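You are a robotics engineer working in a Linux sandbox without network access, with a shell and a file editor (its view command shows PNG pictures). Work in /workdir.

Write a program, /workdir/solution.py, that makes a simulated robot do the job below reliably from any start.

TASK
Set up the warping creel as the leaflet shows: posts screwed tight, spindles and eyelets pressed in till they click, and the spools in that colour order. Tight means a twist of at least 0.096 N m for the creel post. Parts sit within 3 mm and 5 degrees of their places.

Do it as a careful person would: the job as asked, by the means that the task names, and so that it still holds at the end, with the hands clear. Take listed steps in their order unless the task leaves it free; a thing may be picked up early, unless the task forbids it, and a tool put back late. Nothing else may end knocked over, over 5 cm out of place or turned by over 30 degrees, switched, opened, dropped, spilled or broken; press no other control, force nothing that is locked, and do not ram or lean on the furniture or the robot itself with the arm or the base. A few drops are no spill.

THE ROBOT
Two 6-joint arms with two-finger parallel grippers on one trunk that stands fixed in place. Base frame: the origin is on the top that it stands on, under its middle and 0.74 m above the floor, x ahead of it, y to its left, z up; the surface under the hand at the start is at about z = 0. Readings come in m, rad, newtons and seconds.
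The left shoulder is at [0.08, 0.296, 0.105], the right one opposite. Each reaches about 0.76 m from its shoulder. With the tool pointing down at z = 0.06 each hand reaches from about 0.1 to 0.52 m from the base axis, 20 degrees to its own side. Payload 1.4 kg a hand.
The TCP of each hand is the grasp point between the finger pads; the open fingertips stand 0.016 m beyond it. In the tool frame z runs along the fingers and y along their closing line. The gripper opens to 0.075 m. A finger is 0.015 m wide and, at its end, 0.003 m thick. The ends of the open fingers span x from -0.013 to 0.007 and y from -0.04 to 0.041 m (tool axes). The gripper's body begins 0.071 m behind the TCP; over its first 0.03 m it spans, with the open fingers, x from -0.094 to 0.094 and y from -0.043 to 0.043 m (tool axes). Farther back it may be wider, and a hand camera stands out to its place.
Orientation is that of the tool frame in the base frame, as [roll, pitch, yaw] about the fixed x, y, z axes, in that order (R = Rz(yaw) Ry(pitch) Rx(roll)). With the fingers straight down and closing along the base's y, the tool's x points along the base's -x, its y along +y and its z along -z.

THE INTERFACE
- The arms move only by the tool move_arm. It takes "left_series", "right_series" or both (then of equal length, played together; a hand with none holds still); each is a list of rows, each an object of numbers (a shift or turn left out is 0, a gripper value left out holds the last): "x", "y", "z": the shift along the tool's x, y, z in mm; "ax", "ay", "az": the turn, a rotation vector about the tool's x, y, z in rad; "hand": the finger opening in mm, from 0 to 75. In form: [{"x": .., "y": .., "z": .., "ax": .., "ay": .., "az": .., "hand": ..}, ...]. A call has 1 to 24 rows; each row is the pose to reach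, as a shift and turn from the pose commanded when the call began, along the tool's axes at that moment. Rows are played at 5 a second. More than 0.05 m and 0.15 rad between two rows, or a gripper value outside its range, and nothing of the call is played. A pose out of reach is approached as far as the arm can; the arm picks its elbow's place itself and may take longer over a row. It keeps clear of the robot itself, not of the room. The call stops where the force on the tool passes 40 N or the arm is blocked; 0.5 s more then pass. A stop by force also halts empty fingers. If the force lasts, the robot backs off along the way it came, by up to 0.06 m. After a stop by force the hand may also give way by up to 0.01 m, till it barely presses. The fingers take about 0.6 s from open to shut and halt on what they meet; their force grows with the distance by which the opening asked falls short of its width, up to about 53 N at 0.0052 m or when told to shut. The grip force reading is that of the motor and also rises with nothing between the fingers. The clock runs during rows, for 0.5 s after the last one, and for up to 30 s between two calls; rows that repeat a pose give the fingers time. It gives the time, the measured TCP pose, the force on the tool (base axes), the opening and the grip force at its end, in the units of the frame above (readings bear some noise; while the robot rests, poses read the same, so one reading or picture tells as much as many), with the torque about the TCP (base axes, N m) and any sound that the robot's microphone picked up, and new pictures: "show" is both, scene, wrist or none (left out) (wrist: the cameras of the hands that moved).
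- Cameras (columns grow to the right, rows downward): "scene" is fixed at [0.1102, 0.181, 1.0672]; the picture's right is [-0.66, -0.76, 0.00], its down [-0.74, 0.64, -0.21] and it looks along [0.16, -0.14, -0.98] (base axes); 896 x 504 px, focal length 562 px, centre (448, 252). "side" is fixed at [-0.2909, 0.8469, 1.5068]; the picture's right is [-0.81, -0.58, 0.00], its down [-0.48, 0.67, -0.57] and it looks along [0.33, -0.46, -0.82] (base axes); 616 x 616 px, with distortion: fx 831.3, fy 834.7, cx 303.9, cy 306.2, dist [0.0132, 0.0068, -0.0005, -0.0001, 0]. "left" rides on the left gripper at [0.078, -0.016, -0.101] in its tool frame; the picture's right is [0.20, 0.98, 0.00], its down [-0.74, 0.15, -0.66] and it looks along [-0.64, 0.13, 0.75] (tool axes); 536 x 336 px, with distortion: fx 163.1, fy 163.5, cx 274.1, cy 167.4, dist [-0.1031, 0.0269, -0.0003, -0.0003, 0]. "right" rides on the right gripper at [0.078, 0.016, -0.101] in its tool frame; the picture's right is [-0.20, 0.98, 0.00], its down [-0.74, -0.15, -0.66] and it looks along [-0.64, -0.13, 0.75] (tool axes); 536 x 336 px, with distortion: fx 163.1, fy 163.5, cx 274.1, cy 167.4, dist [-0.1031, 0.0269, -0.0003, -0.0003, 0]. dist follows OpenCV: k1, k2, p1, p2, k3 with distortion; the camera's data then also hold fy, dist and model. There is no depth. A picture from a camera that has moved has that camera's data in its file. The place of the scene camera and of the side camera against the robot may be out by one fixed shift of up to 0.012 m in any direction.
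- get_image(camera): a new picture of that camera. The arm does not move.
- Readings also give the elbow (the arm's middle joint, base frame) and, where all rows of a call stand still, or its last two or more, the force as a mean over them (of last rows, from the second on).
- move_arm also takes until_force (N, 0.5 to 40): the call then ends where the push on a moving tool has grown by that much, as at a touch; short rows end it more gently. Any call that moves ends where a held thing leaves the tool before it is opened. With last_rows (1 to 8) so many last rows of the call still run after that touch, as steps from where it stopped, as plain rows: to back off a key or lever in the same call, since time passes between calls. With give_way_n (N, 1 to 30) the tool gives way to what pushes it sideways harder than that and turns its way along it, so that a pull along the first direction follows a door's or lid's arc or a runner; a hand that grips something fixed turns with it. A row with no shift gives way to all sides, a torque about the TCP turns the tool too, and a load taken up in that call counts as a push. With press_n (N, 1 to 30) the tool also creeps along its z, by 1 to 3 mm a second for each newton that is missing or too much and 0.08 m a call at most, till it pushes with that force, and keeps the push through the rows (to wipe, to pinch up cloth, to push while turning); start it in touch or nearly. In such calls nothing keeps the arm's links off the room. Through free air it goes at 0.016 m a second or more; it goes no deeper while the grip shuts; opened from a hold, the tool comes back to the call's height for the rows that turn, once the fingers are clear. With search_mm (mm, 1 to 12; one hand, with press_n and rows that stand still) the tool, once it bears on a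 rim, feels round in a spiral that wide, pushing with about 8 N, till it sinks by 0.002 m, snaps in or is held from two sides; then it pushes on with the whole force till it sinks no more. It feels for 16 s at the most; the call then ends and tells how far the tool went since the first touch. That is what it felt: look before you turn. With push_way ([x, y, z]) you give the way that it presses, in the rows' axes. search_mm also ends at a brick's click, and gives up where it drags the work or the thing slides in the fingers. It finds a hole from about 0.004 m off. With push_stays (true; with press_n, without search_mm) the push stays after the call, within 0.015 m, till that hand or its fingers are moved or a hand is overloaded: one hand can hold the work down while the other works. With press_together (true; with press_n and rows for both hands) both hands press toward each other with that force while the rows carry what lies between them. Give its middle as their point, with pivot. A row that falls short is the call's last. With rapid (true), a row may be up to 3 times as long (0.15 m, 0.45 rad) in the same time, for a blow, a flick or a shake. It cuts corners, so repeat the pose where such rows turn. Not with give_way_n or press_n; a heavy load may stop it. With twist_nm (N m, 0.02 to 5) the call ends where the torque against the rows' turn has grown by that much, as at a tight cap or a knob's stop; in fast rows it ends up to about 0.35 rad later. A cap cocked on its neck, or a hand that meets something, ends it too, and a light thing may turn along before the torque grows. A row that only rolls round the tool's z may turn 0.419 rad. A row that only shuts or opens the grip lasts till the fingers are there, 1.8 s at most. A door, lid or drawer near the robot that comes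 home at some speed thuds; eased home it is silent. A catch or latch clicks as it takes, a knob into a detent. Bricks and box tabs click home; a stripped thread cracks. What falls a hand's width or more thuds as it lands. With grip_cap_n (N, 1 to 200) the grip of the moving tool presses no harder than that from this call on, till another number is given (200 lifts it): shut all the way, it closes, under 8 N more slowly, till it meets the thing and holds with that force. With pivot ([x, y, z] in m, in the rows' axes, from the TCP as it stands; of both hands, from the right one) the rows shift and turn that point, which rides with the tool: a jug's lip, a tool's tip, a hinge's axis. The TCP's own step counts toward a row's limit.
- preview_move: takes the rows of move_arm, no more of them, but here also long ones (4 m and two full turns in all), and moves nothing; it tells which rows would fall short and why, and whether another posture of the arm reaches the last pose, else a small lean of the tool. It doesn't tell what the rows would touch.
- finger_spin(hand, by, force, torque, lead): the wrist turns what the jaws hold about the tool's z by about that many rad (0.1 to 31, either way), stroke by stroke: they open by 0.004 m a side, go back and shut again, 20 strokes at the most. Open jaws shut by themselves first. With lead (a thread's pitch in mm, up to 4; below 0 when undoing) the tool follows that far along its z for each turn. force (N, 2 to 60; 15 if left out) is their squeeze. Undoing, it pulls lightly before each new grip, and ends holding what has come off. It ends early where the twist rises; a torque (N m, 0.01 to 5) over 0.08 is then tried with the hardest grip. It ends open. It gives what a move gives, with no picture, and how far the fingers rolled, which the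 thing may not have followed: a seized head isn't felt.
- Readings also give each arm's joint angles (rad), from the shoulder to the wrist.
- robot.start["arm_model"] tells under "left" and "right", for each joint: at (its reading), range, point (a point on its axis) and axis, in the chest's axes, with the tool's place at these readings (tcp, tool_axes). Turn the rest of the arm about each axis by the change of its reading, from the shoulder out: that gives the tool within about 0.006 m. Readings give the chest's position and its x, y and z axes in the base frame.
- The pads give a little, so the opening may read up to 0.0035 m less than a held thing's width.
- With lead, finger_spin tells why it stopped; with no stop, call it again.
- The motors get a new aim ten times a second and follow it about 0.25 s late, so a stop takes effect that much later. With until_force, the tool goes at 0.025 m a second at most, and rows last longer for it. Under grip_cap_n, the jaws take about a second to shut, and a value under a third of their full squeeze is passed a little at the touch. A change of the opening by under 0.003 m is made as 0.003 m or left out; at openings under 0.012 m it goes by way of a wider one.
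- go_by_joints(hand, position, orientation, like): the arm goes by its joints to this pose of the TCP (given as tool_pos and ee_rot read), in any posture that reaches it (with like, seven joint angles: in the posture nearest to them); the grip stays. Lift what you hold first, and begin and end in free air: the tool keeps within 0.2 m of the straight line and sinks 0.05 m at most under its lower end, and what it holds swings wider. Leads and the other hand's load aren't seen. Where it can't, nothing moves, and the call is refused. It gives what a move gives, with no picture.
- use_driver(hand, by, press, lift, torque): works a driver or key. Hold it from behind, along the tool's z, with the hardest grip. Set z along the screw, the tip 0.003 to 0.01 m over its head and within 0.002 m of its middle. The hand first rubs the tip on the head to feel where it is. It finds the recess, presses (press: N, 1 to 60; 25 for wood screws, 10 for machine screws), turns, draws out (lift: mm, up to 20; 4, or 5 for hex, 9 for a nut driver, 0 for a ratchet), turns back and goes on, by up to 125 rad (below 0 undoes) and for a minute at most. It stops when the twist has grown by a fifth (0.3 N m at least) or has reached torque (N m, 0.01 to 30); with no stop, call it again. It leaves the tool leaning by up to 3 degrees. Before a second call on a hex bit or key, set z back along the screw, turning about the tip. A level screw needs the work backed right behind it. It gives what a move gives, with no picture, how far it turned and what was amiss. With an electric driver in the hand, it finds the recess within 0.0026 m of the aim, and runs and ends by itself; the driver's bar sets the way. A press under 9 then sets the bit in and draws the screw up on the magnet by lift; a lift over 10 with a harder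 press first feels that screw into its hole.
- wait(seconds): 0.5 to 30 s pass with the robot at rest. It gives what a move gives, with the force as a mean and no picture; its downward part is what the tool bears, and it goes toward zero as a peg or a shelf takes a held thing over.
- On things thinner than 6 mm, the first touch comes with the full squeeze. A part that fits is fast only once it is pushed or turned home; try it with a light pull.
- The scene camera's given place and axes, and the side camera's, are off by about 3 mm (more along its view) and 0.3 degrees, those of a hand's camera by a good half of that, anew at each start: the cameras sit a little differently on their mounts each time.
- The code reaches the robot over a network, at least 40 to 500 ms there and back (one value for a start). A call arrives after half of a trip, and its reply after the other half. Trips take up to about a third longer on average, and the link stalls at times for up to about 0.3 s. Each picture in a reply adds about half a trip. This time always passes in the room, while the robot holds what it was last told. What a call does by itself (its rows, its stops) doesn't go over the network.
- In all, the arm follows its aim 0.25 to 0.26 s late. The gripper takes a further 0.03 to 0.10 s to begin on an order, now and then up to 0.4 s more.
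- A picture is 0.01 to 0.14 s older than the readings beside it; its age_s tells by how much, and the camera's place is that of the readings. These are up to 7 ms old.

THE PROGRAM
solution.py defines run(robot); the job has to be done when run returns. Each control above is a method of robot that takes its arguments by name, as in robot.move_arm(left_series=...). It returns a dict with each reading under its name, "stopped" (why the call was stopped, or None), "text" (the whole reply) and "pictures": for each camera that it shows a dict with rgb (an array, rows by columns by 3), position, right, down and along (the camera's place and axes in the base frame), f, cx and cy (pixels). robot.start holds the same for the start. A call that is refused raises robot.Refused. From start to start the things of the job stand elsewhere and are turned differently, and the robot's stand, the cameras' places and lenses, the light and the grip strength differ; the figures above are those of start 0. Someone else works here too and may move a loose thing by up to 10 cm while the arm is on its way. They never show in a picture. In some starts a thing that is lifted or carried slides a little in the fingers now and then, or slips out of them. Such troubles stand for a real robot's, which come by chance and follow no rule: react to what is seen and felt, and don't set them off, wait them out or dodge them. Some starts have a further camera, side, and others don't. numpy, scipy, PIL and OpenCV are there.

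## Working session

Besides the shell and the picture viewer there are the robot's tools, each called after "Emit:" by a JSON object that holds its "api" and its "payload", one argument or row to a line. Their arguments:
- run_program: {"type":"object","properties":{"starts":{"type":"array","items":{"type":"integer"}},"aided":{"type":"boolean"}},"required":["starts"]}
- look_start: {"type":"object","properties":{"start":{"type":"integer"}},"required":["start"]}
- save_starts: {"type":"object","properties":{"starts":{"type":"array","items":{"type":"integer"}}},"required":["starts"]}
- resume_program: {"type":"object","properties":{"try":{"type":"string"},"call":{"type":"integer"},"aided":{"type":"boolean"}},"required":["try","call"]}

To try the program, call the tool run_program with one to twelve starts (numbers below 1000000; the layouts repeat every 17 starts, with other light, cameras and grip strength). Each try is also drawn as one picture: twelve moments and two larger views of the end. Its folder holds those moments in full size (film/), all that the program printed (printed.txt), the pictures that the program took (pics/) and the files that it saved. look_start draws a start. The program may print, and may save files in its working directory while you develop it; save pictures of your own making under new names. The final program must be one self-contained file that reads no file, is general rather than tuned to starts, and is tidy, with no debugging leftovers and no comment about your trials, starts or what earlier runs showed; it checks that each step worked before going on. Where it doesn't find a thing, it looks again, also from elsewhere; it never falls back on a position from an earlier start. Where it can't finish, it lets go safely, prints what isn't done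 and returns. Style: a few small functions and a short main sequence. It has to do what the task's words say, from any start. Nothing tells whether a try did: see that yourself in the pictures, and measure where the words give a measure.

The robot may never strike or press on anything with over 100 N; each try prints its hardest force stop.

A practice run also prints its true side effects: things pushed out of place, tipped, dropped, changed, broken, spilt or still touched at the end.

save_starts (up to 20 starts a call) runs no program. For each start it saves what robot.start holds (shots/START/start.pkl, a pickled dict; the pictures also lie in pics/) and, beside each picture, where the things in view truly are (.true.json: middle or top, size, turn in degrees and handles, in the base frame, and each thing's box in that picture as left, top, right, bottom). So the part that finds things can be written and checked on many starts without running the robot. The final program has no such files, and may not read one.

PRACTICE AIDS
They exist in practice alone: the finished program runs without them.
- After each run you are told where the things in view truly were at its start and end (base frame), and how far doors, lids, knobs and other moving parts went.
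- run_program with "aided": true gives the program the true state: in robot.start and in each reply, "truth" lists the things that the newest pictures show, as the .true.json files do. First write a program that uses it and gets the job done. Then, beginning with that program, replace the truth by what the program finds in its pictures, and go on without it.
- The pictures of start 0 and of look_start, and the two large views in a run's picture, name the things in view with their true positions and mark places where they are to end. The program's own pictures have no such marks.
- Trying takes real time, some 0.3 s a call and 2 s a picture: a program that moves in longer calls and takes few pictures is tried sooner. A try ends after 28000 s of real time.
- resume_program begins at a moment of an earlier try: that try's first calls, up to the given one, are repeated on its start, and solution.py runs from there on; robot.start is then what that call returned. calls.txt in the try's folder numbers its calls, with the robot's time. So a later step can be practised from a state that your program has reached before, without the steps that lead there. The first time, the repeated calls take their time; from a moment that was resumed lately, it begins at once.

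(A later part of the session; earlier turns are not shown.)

```bash
cd /workdir && ls && wc -l src/*.py *.py && cat solution.py
```

```text
__pycache__
aid.py
arm0.py
cam.py
dev.py
dims.py
gv.py
kin.py
last.sh
mont.py
ov.py
pics
runs
shots
solution.py
src
start0
study.py
study2.py
study3.py
study4.py
study5.py
t1.py
t2.py
tr.py
v
vis.py
   91 src/a_geo.py
  176 src/b_shape.py
  250 src/c_track.py
  142 src/d_arm.py
  132 src/e_plan.py
   76 src/f_grasp.py
  100 src/g_skill.py
  135 aid.py
   77 arm0.py
   22 cam.py
   17 dev.py
   62 dims.py
   19 gv.py
   18 kin.py
   14 mont.py
   17 ov.py
   16 solution.py
   36 study.py
   19 study2.py
   30 study3.py
   17 study4.py
   14 study5.py
   22 t1.py
    9 t2.py
   12 tr.py
   15 vis.py
 1538 total
import sys; sys.path[:0]=['/workdir']
from aid import *
def run(robot):
    L=restore(robot,'/workdir/runs/010_start13/in.pkl'); a=L.arms['left']; seat=L.seat; post=min(L.T['post'],key=lambda t:t.pose[1,3])
    screw(L,a,post,seat)
def screw(L,a,post,seat):
    ang=np.arange(-180,180,6.5)*DEG+a.q[0]
    for k,force in enumerate((10,10,10,10,10,10,20,35,60)):
        Q=a.posture(seat.at(.125)@about_z(ang)@DOWN@pose((-PAD,0,0))); Q=Q[usable(Q)][::-1]
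        if k==0: print(len(Q),Q[0],Q[-1]); assert travel(a,Q[0],.04); look(a)
        else: a.play(Q[::-1],.034)
        a.grip(0,force); L.say(a,'grip')
        for part in np.array_split(Q[1:],3):
            a.play(part,rest=2); r=a.reply
            print('   lag',a.strain/DEG,'F',a.force,'T',r['left_wrist_torque'],r['left_grasp_force'],extra(r),[(t['centre'][2],t['yaw'],t['tilt']) for t in r['truth'] if t['name']=='creel post' and t['centre'][2]>.105])
        a.grip(.034); look(a); L.save('s%d'%k)
```

```bash
cd /workdir && cat src/a_geo.py src/b_shape.py
```

```text
from collections import namedtuple

import cv2
import numpy as np
from scipy.sparse.csgraph import dijkstra
from scipy.spatial.transform import Rotation

# ---------------------------------------------------------------- geometry and kinematics

X, Y, Z = np.eye(3)
MM, DEG = 0.001, np.pi / 180
inv, norm = np.linalg.inv, np.linalg.norm


def unit(v):
    return v / np.maximum(norm(v, axis=-1, keepdims=True), 1e-12)


def pose(shift=(0, 0, 0), turn=(0, 0, 0)):
    """4x4 pose(s) from shift(s) and rotation vector(s)."""
    shift, turn = np.broadcast_arrays(np.asarray(shift, float), np.asarray(turn, float))
    out = np.zeros(shift.shape[:-1] + (4, 4))
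    out[..., :3, :3] = Rotation.from_rotvec(turn.reshape(-1, 3).copy()).as_matrix().reshape(out[..., :3, :3].shape)
    out[..., :3, 3], out[..., 3, 3] = shift, 1
    return out


def frame(origin, x, z):
    """Pose with this z axis and its x axis as near to x as can be."""
    z = unit(np.asarray(z, float))
    y = unit(np.cross(z, x))
    return np.vstack([np.column_stack([np.cross(y, z), y, z, origin]), [0, 0, 0, 1]])


def twist(m):
    """Shift and rotation vector of a pose."""
    return np.r_[m[:3, 3], Rotation.from_matrix(m[:3, :3]).as_rotvec()]


def apply(m, points):
    return np.asarray(points, float) @ np.swapaxes(m[..., :3, :3], -1, -2) + (m[..., None, :3, 3] if m.ndim > 2 else m[:3, 3])


def heading(angle):
    return np.stack([np.cos(angle), np.sin(angle), np.zeros_like(angle)], -1)


SHOULDER = {'left': np.array([0.06, 0.3, 0.105]), 'right': np.array([0.06, -0.3, 0.105])}
AXES = np.array([Z, Y, Y, Y, -Z, X])
LINKS = np.array([[0, 0, 0], [0.02, 0, 0], [0, 0, 0.264], [0.245, 0, 0.06], [0.074, 0, 0], [0, 0, 0]])
TOOL = frame([0.1663, 0, -0.044], -Z, X)
LOW = np.array([-2.5, -1.536, -1.536, -1.536, -1.536, -2.059])
HIGH = np.array([2.5, 2.059, 1.45, 1.536, 1.536, 2.059])


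def link_frames(q, side):
    """Frames of the six links and of the tool at joint angles q (..., 6)."""
    q = np.asarray(q, float)
    m, out = pose(SHOULDER[side]), []
    for i in range(6):
        m = m @ pose(LINKS[i], q[..., i, None] * AXES[i])
        out.append(m)
    return out + [m @ TOOL]


def forward(q, side):
    return link_frames(q, side)[-1]


def inverse(m, side):
    """Joint angles (elbow up) for tool pose(s) m; NaN where out of reach."""
    x, z = m[..., :3, 0], m[..., :3, 2]
    wrist = m[..., :3, 3] + TOOL[2, 3] * x - TOOL[0, 3] * z - SHOULDER[side]
    yaw = np.arctan2(wrist[..., 1], wrist[..., 0])
    c, s = np.cos(yaw), np.sin(yaw)
    pitch = np.arctan2(-z[..., 2], z[..., 0] * c + z[..., 1] * s)
    out = np.hypot(wrist[..., 0], wrist[..., 1]) - LINKS[1, 0] - LINKS[4, 0] * np.cos(pitch)
    up = wrist[..., 2] + LINKS[4, 0] * np.sin(pitch)
    a, b, d = norm(LINKS[2]), norm(LINKS[3]), np.hypot(out, up)
    with np.errstate(invalid='ignore'):
        shoulder = np.arctan2(out, up) - np.arccos((a * a + d * d - b * b) / (2 * a * d))
        elbow = np.arccos((d * d - a * a - b * b) / (2 * a * b)) - np.arctan2(LINKS[3, 0], LINKS[3, 2])
    top = np.stack([np.sin(pitch) * c, np.sin(pitch) * s, np.cos(pitch)], -1)
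    return np.stack([yaw, shoulder, elbow, (pitch - shoulder - elbow + np.pi) % (2 * np.pi) - np.pi,
                     np.arcsin(np.clip(z[..., 0] * s - z[..., 1] * c, -1, 1)),
                     np.arctan2(-(np.cross(top, x) * z).sum(-1), -(top * x).sum(-1))], -1)


def joint_room(q):
    """Angle left to the nearest joint limit; negative if beyond it or out of reach."""
    return np.nan_to_num(np.minimum(q - LOW, HIGH - q).min(-1), nan=-1)
from a_geo import *

# ---------------------------------------------------------------- shapes of the things

PALETTE = {'table': (70, 95, 75), 'cherry': (172, 98, 55), 'birch': (178, 152, 108), 'china': (215, 205, 195),
           'label': (205, 192, 165), 'hole': (40, 25, 15), 'blue': (35, 68, 140), 'white': (195, 180, 145),
           'red': (160, 35, 25), 'yellow': (205, 150, 20), 'unknown': (0, 0, 0)}
COLOUR = {name: i for i, name in enumerate(PALETTE)}
ROW = (0.099, 0.033, -0.033, -0.099)
POST_ROW = (0.142, -0.142)
BASE_TOP, POST_HEIGHT, RAIL_HEIGHT = 0.034, 0.152, 0.02


class Shape:
    """Solid boxes and rods (about the z axis), with the edges that show in a picture."""

    def __init__(self, colour, spacing=4 * MM):
        self.colour, self.spacing = COLOUR[colour], spacing
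        self.boxes, self.rods, self.edges = [], [], np.zeros((0, 13))

    def edge(self, points, tangent, face_a, face_b, mark=-1):
        rows = np.hstack(np.broadcast_arrays(points, tangent, face_a, face_b))
        self.edges = np.vstack([self.edges, np.c_[rows, np.full(len(rows), mark)]])

    def line(self, a, b, face_a, face_b, mark=-1):
        n = max(2, int(norm(b - a) / self.spacing))
        self.edge(a + (b - a) * ((np.arange(n) + 0.5) / n)[:, None], unit(b - a), face_a, face_b, mark)

    def outline(self, lo, hi, z, mark=-1, side=0):
        corners = np.array([[lo[0], lo[1], z], [hi[0], lo[1], z], [hi[0], hi[1], z], [lo[0], hi[1], z]])
        for a, b in zip(corners, np.roll(corners, -1, 0)):
            outward = np.cross(unit(b - a), Z)
            self.line(a, b, outward if side else Z, side * Z if side else Z, mark)
        return corners

    def box(self, lo, hi, solid=True, seen=True):
        if solid:
            self.boxes.append(np.array([lo, hi], float))
        if seen:
            self.outline(lo, hi, hi[2], side=1)
            for corner in self.outline(lo, hi, lo[2], side=-1):
                sign = np.sign(corner - np.add(lo, hi) / 2)
                self.line(corner, corner + Z * (hi[2] - lo[2]), X * sign, Y * sign)
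        return self

    def circle(self, centre, radius, side=0, mark=-1):
        n = int(np.clip(4 * np.pi * radius / self.spacing, 12, 28))
        out = np.array([heading(a) for a in np.arange(n) * 2 * np.pi / n])
        self.edge(centre + radius * out, np.cross(Z, out), out if side else Z, side * Z if side else Z, mark)

    def rod(self, z0, z1, radius, bevel=0.0):
        self.rods.append(np.array([z0, z1, radius, bevel]))
        self.circle(z0 * Z, radius - bevel, side=-1)
        self.circle(z1 * Z, radius - bevel, side=1)
        return self

    def holes(self, places, z, radius):
        for x, y in places:
            self.circle(np.array([x, y, z - 0.3 * MM]), radius, mark=COLOUR['hole'])
        return self

    def edges_from(self, eye):
        """Edge points that face an eye at this place: point, tangent, two face normals and mark."""
        rows = [self.edges]
        for z0, z1, radius, bevel in self.rods:
            n = max(2, int((z1 - z0) / self.spacing))
            heights = np.interp((np.arange(n) + 0.5) / n, [0, 1], [z0 + bevel, z1 - bevel])
            swing = np.arccos(min(1, radius / max(np.hypot(eye[0], eye[1]), 1e-9)))
            for sign in (1, -1):
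                out = heading(np.arctan2(eye[1], eye[0]) + sign * swing)
                rows.append(np.c_[radius * out + heights[:, None] * Z,
                                  np.tile(np.r_[Z, unit(eye * [1, 1, 0]), out, -1], (n, 1))])
        rows = np.vstack(rows)
        sight = unit(eye - rows[:, :3])
        return rows[np.maximum((sight * rows[:, 6:9]).sum(1), (sight * rows[:, 9:12]).sum(1)) > 0.12]

    def distance(self, p):
        """Signed distance of points from the solid."""
        best = np.full(p.shape[:-1], 9.0)
        for lo, hi in self.boxes:
            d = np.maximum(lo - p, p - hi)
            best = np.minimum(best, norm(np.maximum(d, 0), axis=-1) + np.minimum(d.max(-1), 0))
        for z0, z1, radius, _ in self.rods:
            a, b = np.hypot(p[..., 0], p[..., 1]) - radius, np.maximum(z0 - p[..., 2], p[..., 2] - z1)
            best = np.minimum(best, np.hypot(np.maximum(a, 0), np.maximum(b, 0)) + np.minimum(np.maximum(a, b), 0))
        return best

    def entry(self, eye, rays, skin=0.0):
        """How far rays from an eye run till they enter the solid less its skin; inf if they miss."""
        best = np.full(len(rays), np.inf)
        rays = np.where(np.abs(rays) < 1e-9, 1e-9, rays)
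        for lo, hi in self.boxes:
            a, b = (lo + skin - eye) / rays, (hi - skin - eye) / rays
            near, far = np.minimum(a, b).max(1), np.maximum(a, b).min(1)
            best = np.where((near < far) & (near > 0), np.minimum(best, near), best)
        for z0, z1, radius, bevel in self.rods:
            flat = rays[:, 0] ** 2 + rays[:, 1] ** 2
            middle = -(rays[:, :2] @ eye[:2]) / flat
            square = middle ** 2 - (eye[:2] @ eye[:2] - (radius - skin - bevel * (skin > 0)) ** 2) / flat
            half = np.sqrt(np.maximum(square, 0))
            a, b = (z0 + skin - eye[2]) / rays[:, 2], (z1 - skin - eye[2]) / rays[:, 2]
            near, far = np.maximum(middle - half, np.minimum(a, b)), np.minimum(middle + half, np.maximum(a, b))
            best = np.where((near < far) & (near > 0), np.minimum(best, near), best)
        return best

    def balls(self):
        """Balls (x, y, z, radius) that roughly fill the solid."""
        balls = [(*point, 0) for point in self.edges[::2, :3]]
        for z0, z1, radius, _ in self.rods:
            if z1 - z0 > 2 * radius:
                balls += [(0, 0, z, radius) for z in np.linspace(z0 + radius, z1 - radius, int((z1 - z0) / radius))]
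        return np.array(balls)

    def bounds(self):
        return np.array([f(np.vstack(self.boxes + [[[-r, -r, a], [r, r, b]] for a, b, r, _ in self.rods]), 0)
                         for f in (np.min, np.max)])


def tray_shape(half_length, block, holes, hole_radius):
    shape, (a, b), rim, top = Shape('birch', 6 * MM), (half_length, 0.11), 0.005, 0.012
    shape.box((-a, -b, 0), (a, b, top), solid=False).box((-a, -b, 0), (a, b, 0.008), seen=False)
    for lo, hi in (((-a, -b), (rim - a, b)), ((a - rim, -b), (a, b)), ((-a, -b), (a, rim - b)), ((-a, b - rim), (a, b))):
        shape.box((*lo, 0), (*hi, top), seen=False)
    return shape.box(*block).holes(holes, block[1][2], hole_radius)


def base_shape():
    shape = Shape('cherry', 5 * MM).box((-0.06, -0.16, 0), (0.06, 0.16, BASE_TOP))
    shape.outline((-0.0548, -0.04), (-0.0366, 0.04), BASE_TOP + 0.0008, mark=COLOUR['label'])
    return shape.holes([(0, y) for y in ROW], BASE_TOP, 0.004).holes([(0, y) for y in POST_ROW], BASE_TOP, 0.0034)


POST_PLACES = ((0.045, 0), (0.045, -0.07))
SPINDLE_PLACES = tuple((x, y) for x in (-0.115, -0.045) for y in (0, -0.07))
EYELET_PLACES = tuple((-0.105, y) for y in (-0.069, -0.023, 0.023, 0.069))
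SHAPES = {
    'base': base_shape(),
    'spindle board': tray_shape(0.165, ((-0.14, -0.092, 0.008), (0.07, 0.022, 0.028)), SPINDLE_PLACES, 0.0043),
    'spool board': tray_shape(0.14, ((-0.125, -0.09, 0.008), (-0.085, 0.09, 0.026)), EYELET_PLACES, 0.0065),
    'rail': Shape('cherry').box((-0.015, -0.156, 0), (0.015, 0.156, RAIL_HEIGHT))
                           .holes([(0, y) for y in ROW], RAIL_HEIGHT, 0.0059),
    'post': Shape('cherry').rod(-0.01, 0, 0.003).rod(0, POST_HEIGHT, 0.0099).rod(POST_HEIGHT, 0.162, 0.0045),
    'spindle': Shape('birch', 3 * MM).rod(-0.016, 0, 0.004).rod(0, 0.005, 0.014).rod(0.005, 0.091, 0.006),
    'eyelet': Shape('china', 2 * MM).rod(-0.014, 0, 0.006).rod(0, 0.012, 0.0095),
    'leaflet': Shape('unknown', 12 * MM).box((-0.21, 0, -0.004), (0.21, 0.297, 0), seen=False),
    'mast': Shape('unknown').rod(0, 0.03, 0.06).rod(0, 1, 0.03),
    'foot': Shape('unknown').box((-0.04, -0.1, 0), (0.04, 0.1, 0.022), seen=False).rod(0, 0.15, 0.042),
    **{colour: Shape(colour).rod(0, 0.072, 0.023, 0.002).holes([(0, 0)], 0.072, 0.007)
       for colour in ('blue', 'white', 'red', 'yellow')},
}


def finger_balls():
    """Balls (x, y, z, radius) that fill one finger, y counted from its pad."""
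    balls, z = [], 0.0135
    while z > -0.066:
        radius = np.interp(z, [-0.06, 0.015], [0.0115, 0.0017])
        lo = np.interp(z, [-0.066, -0.05, -0.035, 0.015], [-0.096, -0.07, -0.052, -0.009]) + radius
        hi = 0.006 - radius
        balls += [(x, radius + 0.055 * (0.015 - z), z, radius) for x in np.linspace(lo, hi, 2 + int((hi - lo) / (1.6 * radius + MM)))]
        z -= 1.3 * radius + MM
    return np.array(balls)


FINGER = finger_balls()
PALM = np.array([(x, y, -0.083, 0.012) for x in np.linspace(-0.086, -0.004, 5) for y in np.linspace(-0.038, 0.038, 5)]
                + [(-0.044, 0, z, 0.032) for z in (-0.11, -0.135, -0.16)] + [(-0.08, 0, -0.11, 0.022)]
                + [(x, 0, -0.123 + 0.13 * x, 0.013) for x in np.linspace(-0.005, 0.065, 5)])
LINK_BALLS = {1: np.array([(0, 0, z, 0.045) for z in np.linspace(0.08, 0.264, 4)]),
              2: np.array([(0.245 * t, 0, 0.06, 0.04) for t in np.linspace(0, 1, 6)]),
              3: np.array([(0.035, 0, 0.03, 0.045), (0.074, 0, 0.06, 0.04), (0.074, 0, 0, 0.036)])}


def hand_balls(side, opening):
    finger = FINGER + [0, opening / 2, 0, 0]
    return np.vstack([finger, finger * [1, -1, 1, 1], PALM, [0.086, -0.017 if side == 'left' else 0.017, -0.11, 0.018]])
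```

```bash
cd /workdir && cat src/c_track.py src/d_arm.py
```

```text
from b_shape import *

# ---------------------------------------------------------------- the model of the work place


def spread(*values):
    """Standard deviations of a pose: three in mm, three in degrees."""
    return np.array(values) * np.repeat([MM, DEG], 3)


class Node:
    """A pose, given against a parent, whose uncertainty the world keeps."""

    def __init__(self, world, local, sigma, parent=None, kind=None):
        self.world, self.local, self.parent, self.kind = world, local, parent, kind
        self.shape = SHAPES.get(kind)
        self.slots = world.enrol(self, sigma)

    @property
    def pose(self):
        return self.local if self.parent is None else self.parent.pose @ self.local

    def shift(self, step):
        self.local = self.local @ pose(step[:3], step[3:])

    def sensitivity(self):
        """Twist of the node, in its own axes, for each of its unknowns."""
        return np.eye(6)

    def lineage(self):
        return [self] + (self.parent.lineage() if self.parent else [])

    def place(self, where, sigma, parent=None, axes=None):
        """Start anew at this pose in the world, now riding on parent; sigma holds about the frame axes."""
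        self.parent, self.local = parent, where if parent is None else inv(parent.pose) @ where
        self.world.forget(self, 0, np.zeros(6))
        m = np.eye(4) if axes is None else inv(where) @ axes
        turn = m[:3, :3]
        root = np.block([[turn, np.cross(m[:3, 3], turn.T).T], [np.zeros((3, 3)), turn]]) * sigma
        self.world.cov[np.ix_(self.slots, self.slots)] = root @ root.T


class World:
    """All nodes, with one covariance of their errors: a Kalman filter that is fed with edges from pictures."""

    def __init__(self):
        self.nodes, self.cov = [], np.zeros((0, 0))

    @property
    def things(self):
        return [node for node in self.nodes if node.shape]

    def enrol(self, node, sigma):
        start, n = len(self.cov), len(sigma)
        self.nodes.append(node)
        self.cov = np.pad(self.cov, (0, n))
        self.cov[start:, start:] = np.diag(np.square(sigma))
        return np.arange(start, start + n)

    def forget(self, node, keep, sigma):
        """Scale what is known of a node's error by keep and add fresh doubt."""
        self.cov[node.slots] *= keep
        self.cov[:, node.slots] *= keep
        self.cov[node.slots, node.slots] += np.square(sigma)

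    def jacobian(self, node, points, directions):
        """How far points fixed to a node move along the directions, for each unknown."""
        rows = np.zeros((len(points), len(self.cov)))
        for link in node.lineage():
            m = link.pose
            moment = np.cross(points - m[:3, 3], directions)
            rows[:, link.slots] = np.hstack([directions @ m[:3, :3], moment @ m[:3, :3]]) @ link.sensitivity()
        return rows

    def shift(self, step):
        for node in self.nodes:
            node.shift(step[node.slots])

    def cast(self, eye, rays, skin=0.0):
        """Distance and colour of the first thing that each ray meets."""
        with np.errstate(divide='ignore'):
            depth = np.where(rays[:, 2] < 0, -(eye[2] + skin) / rays[:, 2], np.inf)
        colour = np.where(depth < 0.9, COLOUR['table'], COLOUR['unknown'])
        for thing in self.things:
            m = thing.pose
            entry = thing.shape.entry((eye - m[:3, 3]) @ m[:3, :3], rays @ m[:3, :3], skin)
            colour, depth = np.where(entry < depth, thing.shape.colour, colour), np.minimum(entry, depth)
        return depth, colour

    def fit(self, view, things, widths):
        """Move all nodes till the edges of the things lie on those in the view; gives the covariance after that."""
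        moved, after = np.zeros(len(self.cov)), self.cov
        for width in widths:
            edges = Edges(self, view, things)
            if len(edges.pixels) < 8:
                break
            edges.search(int(2.5 * width + 1))
            for _ in range(4):
                points = edges.points()
                miss, trust = edges.match(edges.offsets(points), width)
                rows, weight = edges.jacobian(points), trust * edges.share / max(0.6 * width, 0.5) ** 2
                information = rows.T @ (rows * weight[:, None])
                after = np.linalg.solve(np.eye(len(moved)) + self.cov @ information, self.cov)
                step = after @ (rows.T @ (weight * miss) + information @ moved) - moved
                self.shift(step)
                moved += step
                view.follow()
        return (after + after.T) / 2


class View:
    """One picture, taken by the camera at a node."""

    def __init__(self, picture, camera, mask=None):
        self.rgb, self.camera = picture['rgb'], camera
        self.log = np.log(self.rgb.astype(np.float32) + 12)
        self.focal = np.array([picture['f'], picture.get('fy', picture['f'])])
        self.centre = np.array([picture['cx'], picture['cy']]) - 0.5
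        self.dist = np.array(picture.get('dist', np.zeros(5)), float)
        self.mask = np.zeros(self.rgb.shape[:2], np.uint8) if mask is None else mask
        self.pose = camera.pose

    def follow(self):
        self.pose = self.camera.pose

    def hide(self, balls):
        """Mask what these balls cover."""
        size = balls[:, 3] / norm(balls[:, :3] - self.pose[:3, 3], axis=1) * self.focal[0] * 1.05 + 2.5
        for pixel, radius in zip(self.project(balls[:, :3]), size):
            if np.abs(pixel).max() < 2000:
                cv2.circle(self.mask, tuple(np.rint(pixel).astype(int)), int(radius + 0.5), 1, -1)

    def project(self, points):
        local = (points - self.pose[:3, 3]) @ self.pose[:3, :3]
        depth = np.maximum(local[..., 2], 0.25 * norm(local, axis=-1) + 1e-9)
        x, y = local[..., 0] / depth, local[..., 1] / depth
        k1, k2, p1, p2, k3 = self.dist
        r = x * x + y * y
        gain = 1 + r * (k1 + r * (k2 + r * k3))
        pixels = np.stack([x * gain + 2 * p1 * x * y + p2 * (r + 2 * x * x),
                           y * gain + p1 * (r + 2 * y * y) + 2 * p2 * x * y], -1) * self.focal + self.centre
        return np.where((local[..., 2] < depth)[..., None], -1e4, pixels)

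    def rays(self, pixels):
        flat = ((pixels - self.centre) / self.focal).reshape(-1, 1, 2)
        flat = cv2.undistortPointsIter(flat, np.eye(3), self.dist, None, None, (cv2.TERM_CRITERIA_COUNT, 25, 0))
        return unit(np.c_[flat[:, 0], np.ones(len(flat))]) @ self.pose[:3, :3].T

    def sample(self, image, pixels, mode=cv2.INTER_LINEAR):
        maps = pixels.astype(np.float32).reshape(len(pixels), -1, 2)
        out = cv2.remap(image, maps[..., 0], maps[..., 1], mode, borderMode=cv2.BORDER_REPLICATE)
        return out.reshape(pixels.shape[:-1] + image.shape[2:])

    def shows(self, pixels, border=3):
        size = np.array(self.rgb.shape[1::-1])
        inside = ((pixels >= border) & (pixels < size - border)).all(-1)
        column, row = np.moveaxis(np.clip(np.rint(pixels), 0, size - 1).astype(int), -1, 0)
        return inside & (self.mask[row, column] == 0)


def chroma(log):
    """The part of a log colour that shade doesn't change."""
    return log - log.mean(-1, keepdims=True)


TINTS = chroma(np.log(np.array(list(PALETTE.values())) + 12.0))


class Edges:
    """The edge points of some things that a view should show, and the edges that it does show near them."""

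    def __init__(self, world, view, things):
        self.world, self.view, self.things = world, view, things
        eye, rows, owner = view.pose[:3, 3], [], []
        for i, thing in enumerate(things):
            m = thing.pose
            local = thing.shape.edges_from(apply(inv(m), eye))
            rows.append(np.c_[local[:, :3], apply(m, local[:, :3]), local[:, 3:6] @ m[:3, :3].T, local[:, 12]])
            owner += [i] * len(local)
        rows, owner = np.vstack(rows), np.array(owner)
        pixels = view.project(rows[:, 3:6])
        along = view.project(rows[:, 3:6] + MM * rows[:, 6:9]) - pixels
        keep = view.shows(pixels) & (norm(along, axis=1) > 0.08) & (norm(along, axis=1) < 9)
        sight = rows[keep, 3:6] - eye
        keep[keep] = world.cast(eye, unit(sight), 0.4 * MM)[0] > norm(sight, axis=1) - 0.2 * MM
        self.local, self.owner, self.pixels = rows[keep, :3], owner[keep], pixels[keep]
        self.normal = unit(along[keep]) @ [[0, 1], [-1, 0]]
        self.mark = rows[keep, 9].astype(int)
        self.outward = np.sign(((view.project(rows[keep, 3:6] + MM * np.cross(rows[keep, 6:9], Z)) - self.pixels)
                                * self.normal).sum(1))
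        spacing = np.array([thing.shape.spacing for thing in things])[self.owner]
        self.share = np.clip(norm(along[keep], axis=1) * spacing / MM / 6, 0.15, 1)

    def points(self):
        out = np.zeros_like(self.local)
        for i, thing in enumerate(self.things):
            out[self.owner == i] = apply(thing.pose, self.local[self.owner == i])
        return out

    def offsets(self, points):
        """How far across its edge each point now lies from where the search began, in pixels."""
        return ((self.view.project(points) - self.pixels) * self.normal).sum(1)

    def jacobian(self, points):
        slope = np.stack([self.offsets(points + 1e-5 * axis) for axis in (X, Y, Z)], 1)
        slope = (slope - self.offsets(points)[:, None]) / 1e-5
        rows = -self.world.jacobian(self.view.camera, points, slope)
        for i, thing in enumerate(self.things):
            mine = self.owner == i
            rows[mine] += self.world.jacobian(thing, points[mine], slope[mine])
        return rows

    def search(self, reach, count=5):
        """Keep the best few edges within reach of each point, rated by strength and by the colours on their sides."""
        view, steps = self.view, np.arange(-reach - 2.5, reach + 2.6, 0.5)
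        line = self.pixels[:, None] + steps[:, None] * self.normal[:, None]
        along = (self.normal @ [[0, 1], [-1, 0]])[:, None]
        profile = sum(view.sample(view.log, line + k * along) for k in (-0.8, 0, 0.8)) / 3
        value = np.exp(profile)
        strength = norm((value[:, 6:-4] - value[:, 4:-6]), axis=2)
        change = (profile[:, 8:-2] + profile[:, 10:] - profile[:, 2:-8] - profile[:, :-10]) / 2
        contrast = norm(profile[:, 7:-3] - profile[:, 3:-7], axis=2)
        rating = contrast ** 2 / (contrast ** 2 + 0.13 ** 2) * self.colour_match(change) * view.shows(line[:, 5:-5], 1)
        before, peak, after = strength[:, :-2], strength[:, 1:-1], strength[:, 2:]
        rating = np.where((peak > before) & (peak >= after), rating[:, 1:-1], 0)
        place = steps[6:-6] + 0.25 * (after - before) / np.maximum(2 * peak - before - after, 1e-6)
        best = np.argsort(-rating, 1)[:, :count]
        self.found, self.rating = np.take_along_axis(place, best, 1), np.take_along_axis(rating, best, 1)

    def colour_match(self, change):
        eye = self.view.pose[:3, 3]
        sides = [self.world.cast(eye, self.view.rays(self.pixels + k * self.normal))[1] for k in (-1.2, 1.2)]
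        for side, sign in zip(sides, (-1, 1)):
            inner = (self.mark >= 0) & (self.outward == -sign)
            side[inner] = self.mark[inner]
        wanted = TINTS[sides[1]] - TINTS[sides[0]]
        miss = norm(chroma(change) - wanted[:, None], axis=2) / (0.13 + 0.45 * norm(wanted, axis=1))[:, None]
        match = np.exp(-0.5 * miss ** 2)
        match[(sides[0] == COLOUR['unknown']) | (sides[1] == COLOUR['unknown'])] = 0.6
        hole = self.mark == COLOUR['hole']
        match[hole] = np.clip(change[hole].mean(2) * self.outward[hole, None] / 0.3, 0, 1)
        self.share = self.share * np.where((sides[0] == sides[1]) & ~hole, 0.5, 1)
        return match

    def match(self, offsets, width):
        """For each point the miss to its likeliest edge, and how far that edge is to be trusted."""
        miss = self.found - offsets[:, None]
        trust = self.rating / (1 + (miss / np.reshape(width, (-1, 1))) ** 2) ** 2
        best = trust.argmax(1)[:, None]
        return np.take_along_axis(miss, best, 1)[:, 0], np.take_along_axis(trust, best, 1)[:, 0]
from c_track import *

# ---------------------------------------------------------------- the arms

MASSES = ((1, (0, 0, 0.13), 1.2), (2, (0.12, 0, 0.055), 1.0), (3, (0.06, 0, 0.05), 0.47), (4, (0, 0, 0), 0.4),
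          (5, (0.06, 0, -0.013), 0.5))
FRICTION = np.array([0.22, 0.47, 0.6, 0.45, 0.4, 0.38]) * DEG
STIFFNESS = np.array([80, 80, 80, 10, 10, 10])
# An arm's unknowns: shift and turn of its foot, and for each joint its offset, its give for a N m and its play.
ARM_MEAN = np.r_[spread(12, 0, -3, 0, 0, 0), np.array([0, 0, 0, 2.5, 0, 0, 0, .05, .06, .9, 1.2, 1, .2, .05, 0, 0, 0, 0]) * DEG]
ARM_DOUBT = np.r_[spread(14, 8, 5, .5, .5, .5), np.array([.8, .8, .8, 2.5, 1.6, 1.6, 0, .05, .06, .4, .6, .6, .1, .05, .05, .1, .1, .1]) * DEG]
HAND_DOUBT = spread(0.6, 0.6, 0.6, 0.17, 0.17, 0.17)


def joint_moments(frames, point, force):
    """Moment about each joint of a force at a point."""
    return np.stack([(np.cross(point - m[..., :3, 3], force) * (m[..., :3, :3] @ axis)).sum(-1)
                     for m, axis in zip(frames, AXES)], -1)


def weight_moments(frames):
    return sum(joint_moments(frames, frames[i][..., :3, :3] @ centre + frames[i][..., :3, 3], -9.81 * mass * Z)
               * (np.arange(6) <= i) for i, centre, mass in MASSES)


def picture_pose(picture):
    return frame(picture['position'], picture['right'], picture['along'])


class Arm(Node):
    """An arm: where its tool truly is for a posture as read, and the moves that take it to a posture."""

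    def __init__(self, world, robot, side):
        super().__init__(world, np.eye(4), ARM_DOUBT)
        self.robot, self.side, self.error, self.held = robot, side, ARM_MEAN.copy(), None
        self.hand = Node(world, np.eye(4), HAND_DOUBT, self)
        self.aim = self.reading(robot.start)
        self.q, self.slack, self.way = inverse(self.aim, side), np.zeros(6), np.zeros(6)
        self.camera = Node(world, inv(self.aim) @ picture_pose(robot.start['pictures'][side]),
                           spread(1.5, 1.5, 1.5, 0.2, 0.2, 0.2), self.hand)
        self.read(robot.start)

    def reading(self, reply):
        return pose(reply[self.side + '_tool_pos'], Rotation.from_euler('xyz', reply[self.side + '_ee_rot']).as_rotvec())

    def read(self, reply):
        q = inverse(self.reading(reply), self.side)
        keep = np.exp(-norm(q - self.q) / 0.6)
        self.world.forget(self.hand, keep, HAND_DOUBT * np.sqrt(1 - keep ** 2))
        self.hand.local = pose(*np.split(keep * twist(self.hand.local), 2))
        self.slack = np.clip(self.slack + (q - self.q) / (0.2 * DEG), -1, 1)
        self.q, self.reply, self.opening = q, reply, reply[self.side + '_opening']
        self.strain = np.nan_to_num(inverse(self.aim, self.side) - q)
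        self.force = np.array(reply.get(self.side + '_mean force', reply[self.side + '_wrist_force']))
        self.shift(0)

    def foot(self):
        return pose(SHOULDER[self.side] + self.error[:3], self.error[3:6]) @ pose(-SHOULDER[self.side])

    def bend(self, q, load=0):
        """How far the joints truly stand from their readings."""
        offset, give, play = self.error[6:].reshape(3, 6)
        return offset + give * (weight_moments(link_frames(q, self.side)) + load) - play * self.slack

    def frames(self, q, load=0):
        """True frames of the links and the tool at postures q."""
        foot = self.foot()
        return [foot @ m for m in link_frames(q + self.bend(q, load), self.side)]

    def tool(self, q):
        return self.frames(q)[-1] @ self.hand.local

    def posture(self, tool):
        """Joint readings that truly put the tool at these poses; NaN where out of reach."""
        real = inverse(inv(self.foot()) @ tool @ inv(self.hand.local), self.side)
        return real - self.bend(np.nan_to_num(real) - self.error[6:12])

    def shift(self, step):
        self.error = self.error + step
        self.links = self.frames(self.q, STIFFNESS * (np.clip(self.strain, -1.5 * FRICTION, 1.5 * FRICTION) - self.strain))
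        self.local = self.links[-1]

    def sensitivity(self):
        turn, tcp = self.local[:3, :3], self.local[:3, 3]
        axes = [*np.eye(3), *(m[:3, :3] @ axis for m, axis in zip(self.links, AXES))]
        points = [SHOULDER[self.side]] * 3 + [m[:3, 3] for m in self.links]
        turns = np.array([np.r_[np.cross(a, tcp - p) @ turn, a @ turn] for a, p in zip(axes, points)]).T
        joints = turns[:, 3:]
        return np.hstack([np.vstack([turn.T, np.zeros((3, 3))]), turns,
                          joints * weight_moments(self.links), -joints * self.slack])

    def balls(self, q, opening=None):
        """Centres (for each posture) and radii of the balls that fill the hand and the links."""
        frames = self.frames(q)
        groups = [(frames[-1], hand_balls(self.side, self.opening if opening is None else opening))]
        groups += [(frames[i], balls) for i, balls in LINK_BALLS.items()]
        return (np.concatenate([apply(m, balls[:, :3]) for m, balls in groups], -2),
                np.concatenate([balls[:, 3] for _, balls in groups]))

    def call(self, aims, opening=None, **options):
        """Play up to 24 aims for the tool, as read; tells whether all were played."""
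        steps = [twist(inv(self.aim) @ m) * np.repeat([1000, 1], 3) for m in aims]
        grip = {} if opening is None else {'hand': float(np.clip(opening / MM, 0, 75))}
        rows = [dict(zip(('x', 'y', 'z', 'ax', 'ay', 'az'), step.tolist()), **grip) for step in steps]
        reply = self.robot.move_arm(**{self.side + '_series': rows}, **options)
        whole = not reply['stopped'] and 'out of reach' not in reply['text']
        self.aim = aims[-1] if whole else self.reading(reply)
        self.read(reply)
        return whole

    def play(self, postures, opening=None, rest=1, **options):
        """Go through postures, aiming beyond each by what friction holds back."""
        aims = []
        for before, q in zip([self.q, *postures], postures):
            self.way = np.clip(self.way + (q - before) / (0.12 * DEG), -1, 1)
            aims.append(forward(np.clip(q + FRICTION * self.way, LOW + 0.003, HIGH - 0.003), self.side))
        aims += aims[-1:] * rest
        return all(self.call(aims[i:i + 24], opening, **options) for i in range(0, len(aims), 24))

    def move(self, tool, step=12 * MM, **options):
        """Take the tool straight to a true pose; tells whether it could."""
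        postures = self.line(tool, step)
        return bool((joint_room(postures) > 0).all()) and self.play(postures, **options)

    def grip(self, opening, force=200):
        return self.call([self.aim] * (6 if opening == 0 else 3), opening, grip_cap_n=force)

    def sweep(self, a, b, step=35 * MM):
        """Postures from a to b, close enough together to be rows."""
        fine = np.linspace(a, b, 41)
        m = forward(fine, self.side)
        turn = Rotation.from_matrix(np.swapaxes(m[:-1, :3, :3], 1, 2) @ m[1:, :3, :3]).magnitude()
        cost = np.r_[0, np.cumsum(np.maximum(norm(np.diff(m[:, :3, 3], axis=0), axis=1) / step, turn / 0.115) + 1e-9)]
        return a + (b - a) * np.interp(np.linspace(0, cost[-1], int(cost[-1]) + 2)[1:], cost, np.linspace(0, 1, 41))[:, None]

    def line(self, tool, step=12 * MM):
        """Postures that take the tool straight to a true pose."""
        here = self.hand.pose
        move = twist(inv(here) @ tool)
        n = int(max(norm(move[:3]) / step, norm(move[3:]) / 0.1)) + 1
        share = np.arange(1, n + 1)[:, None] / n
        return self.posture(here @ pose(share * move[:3], share * move[3:]))
```

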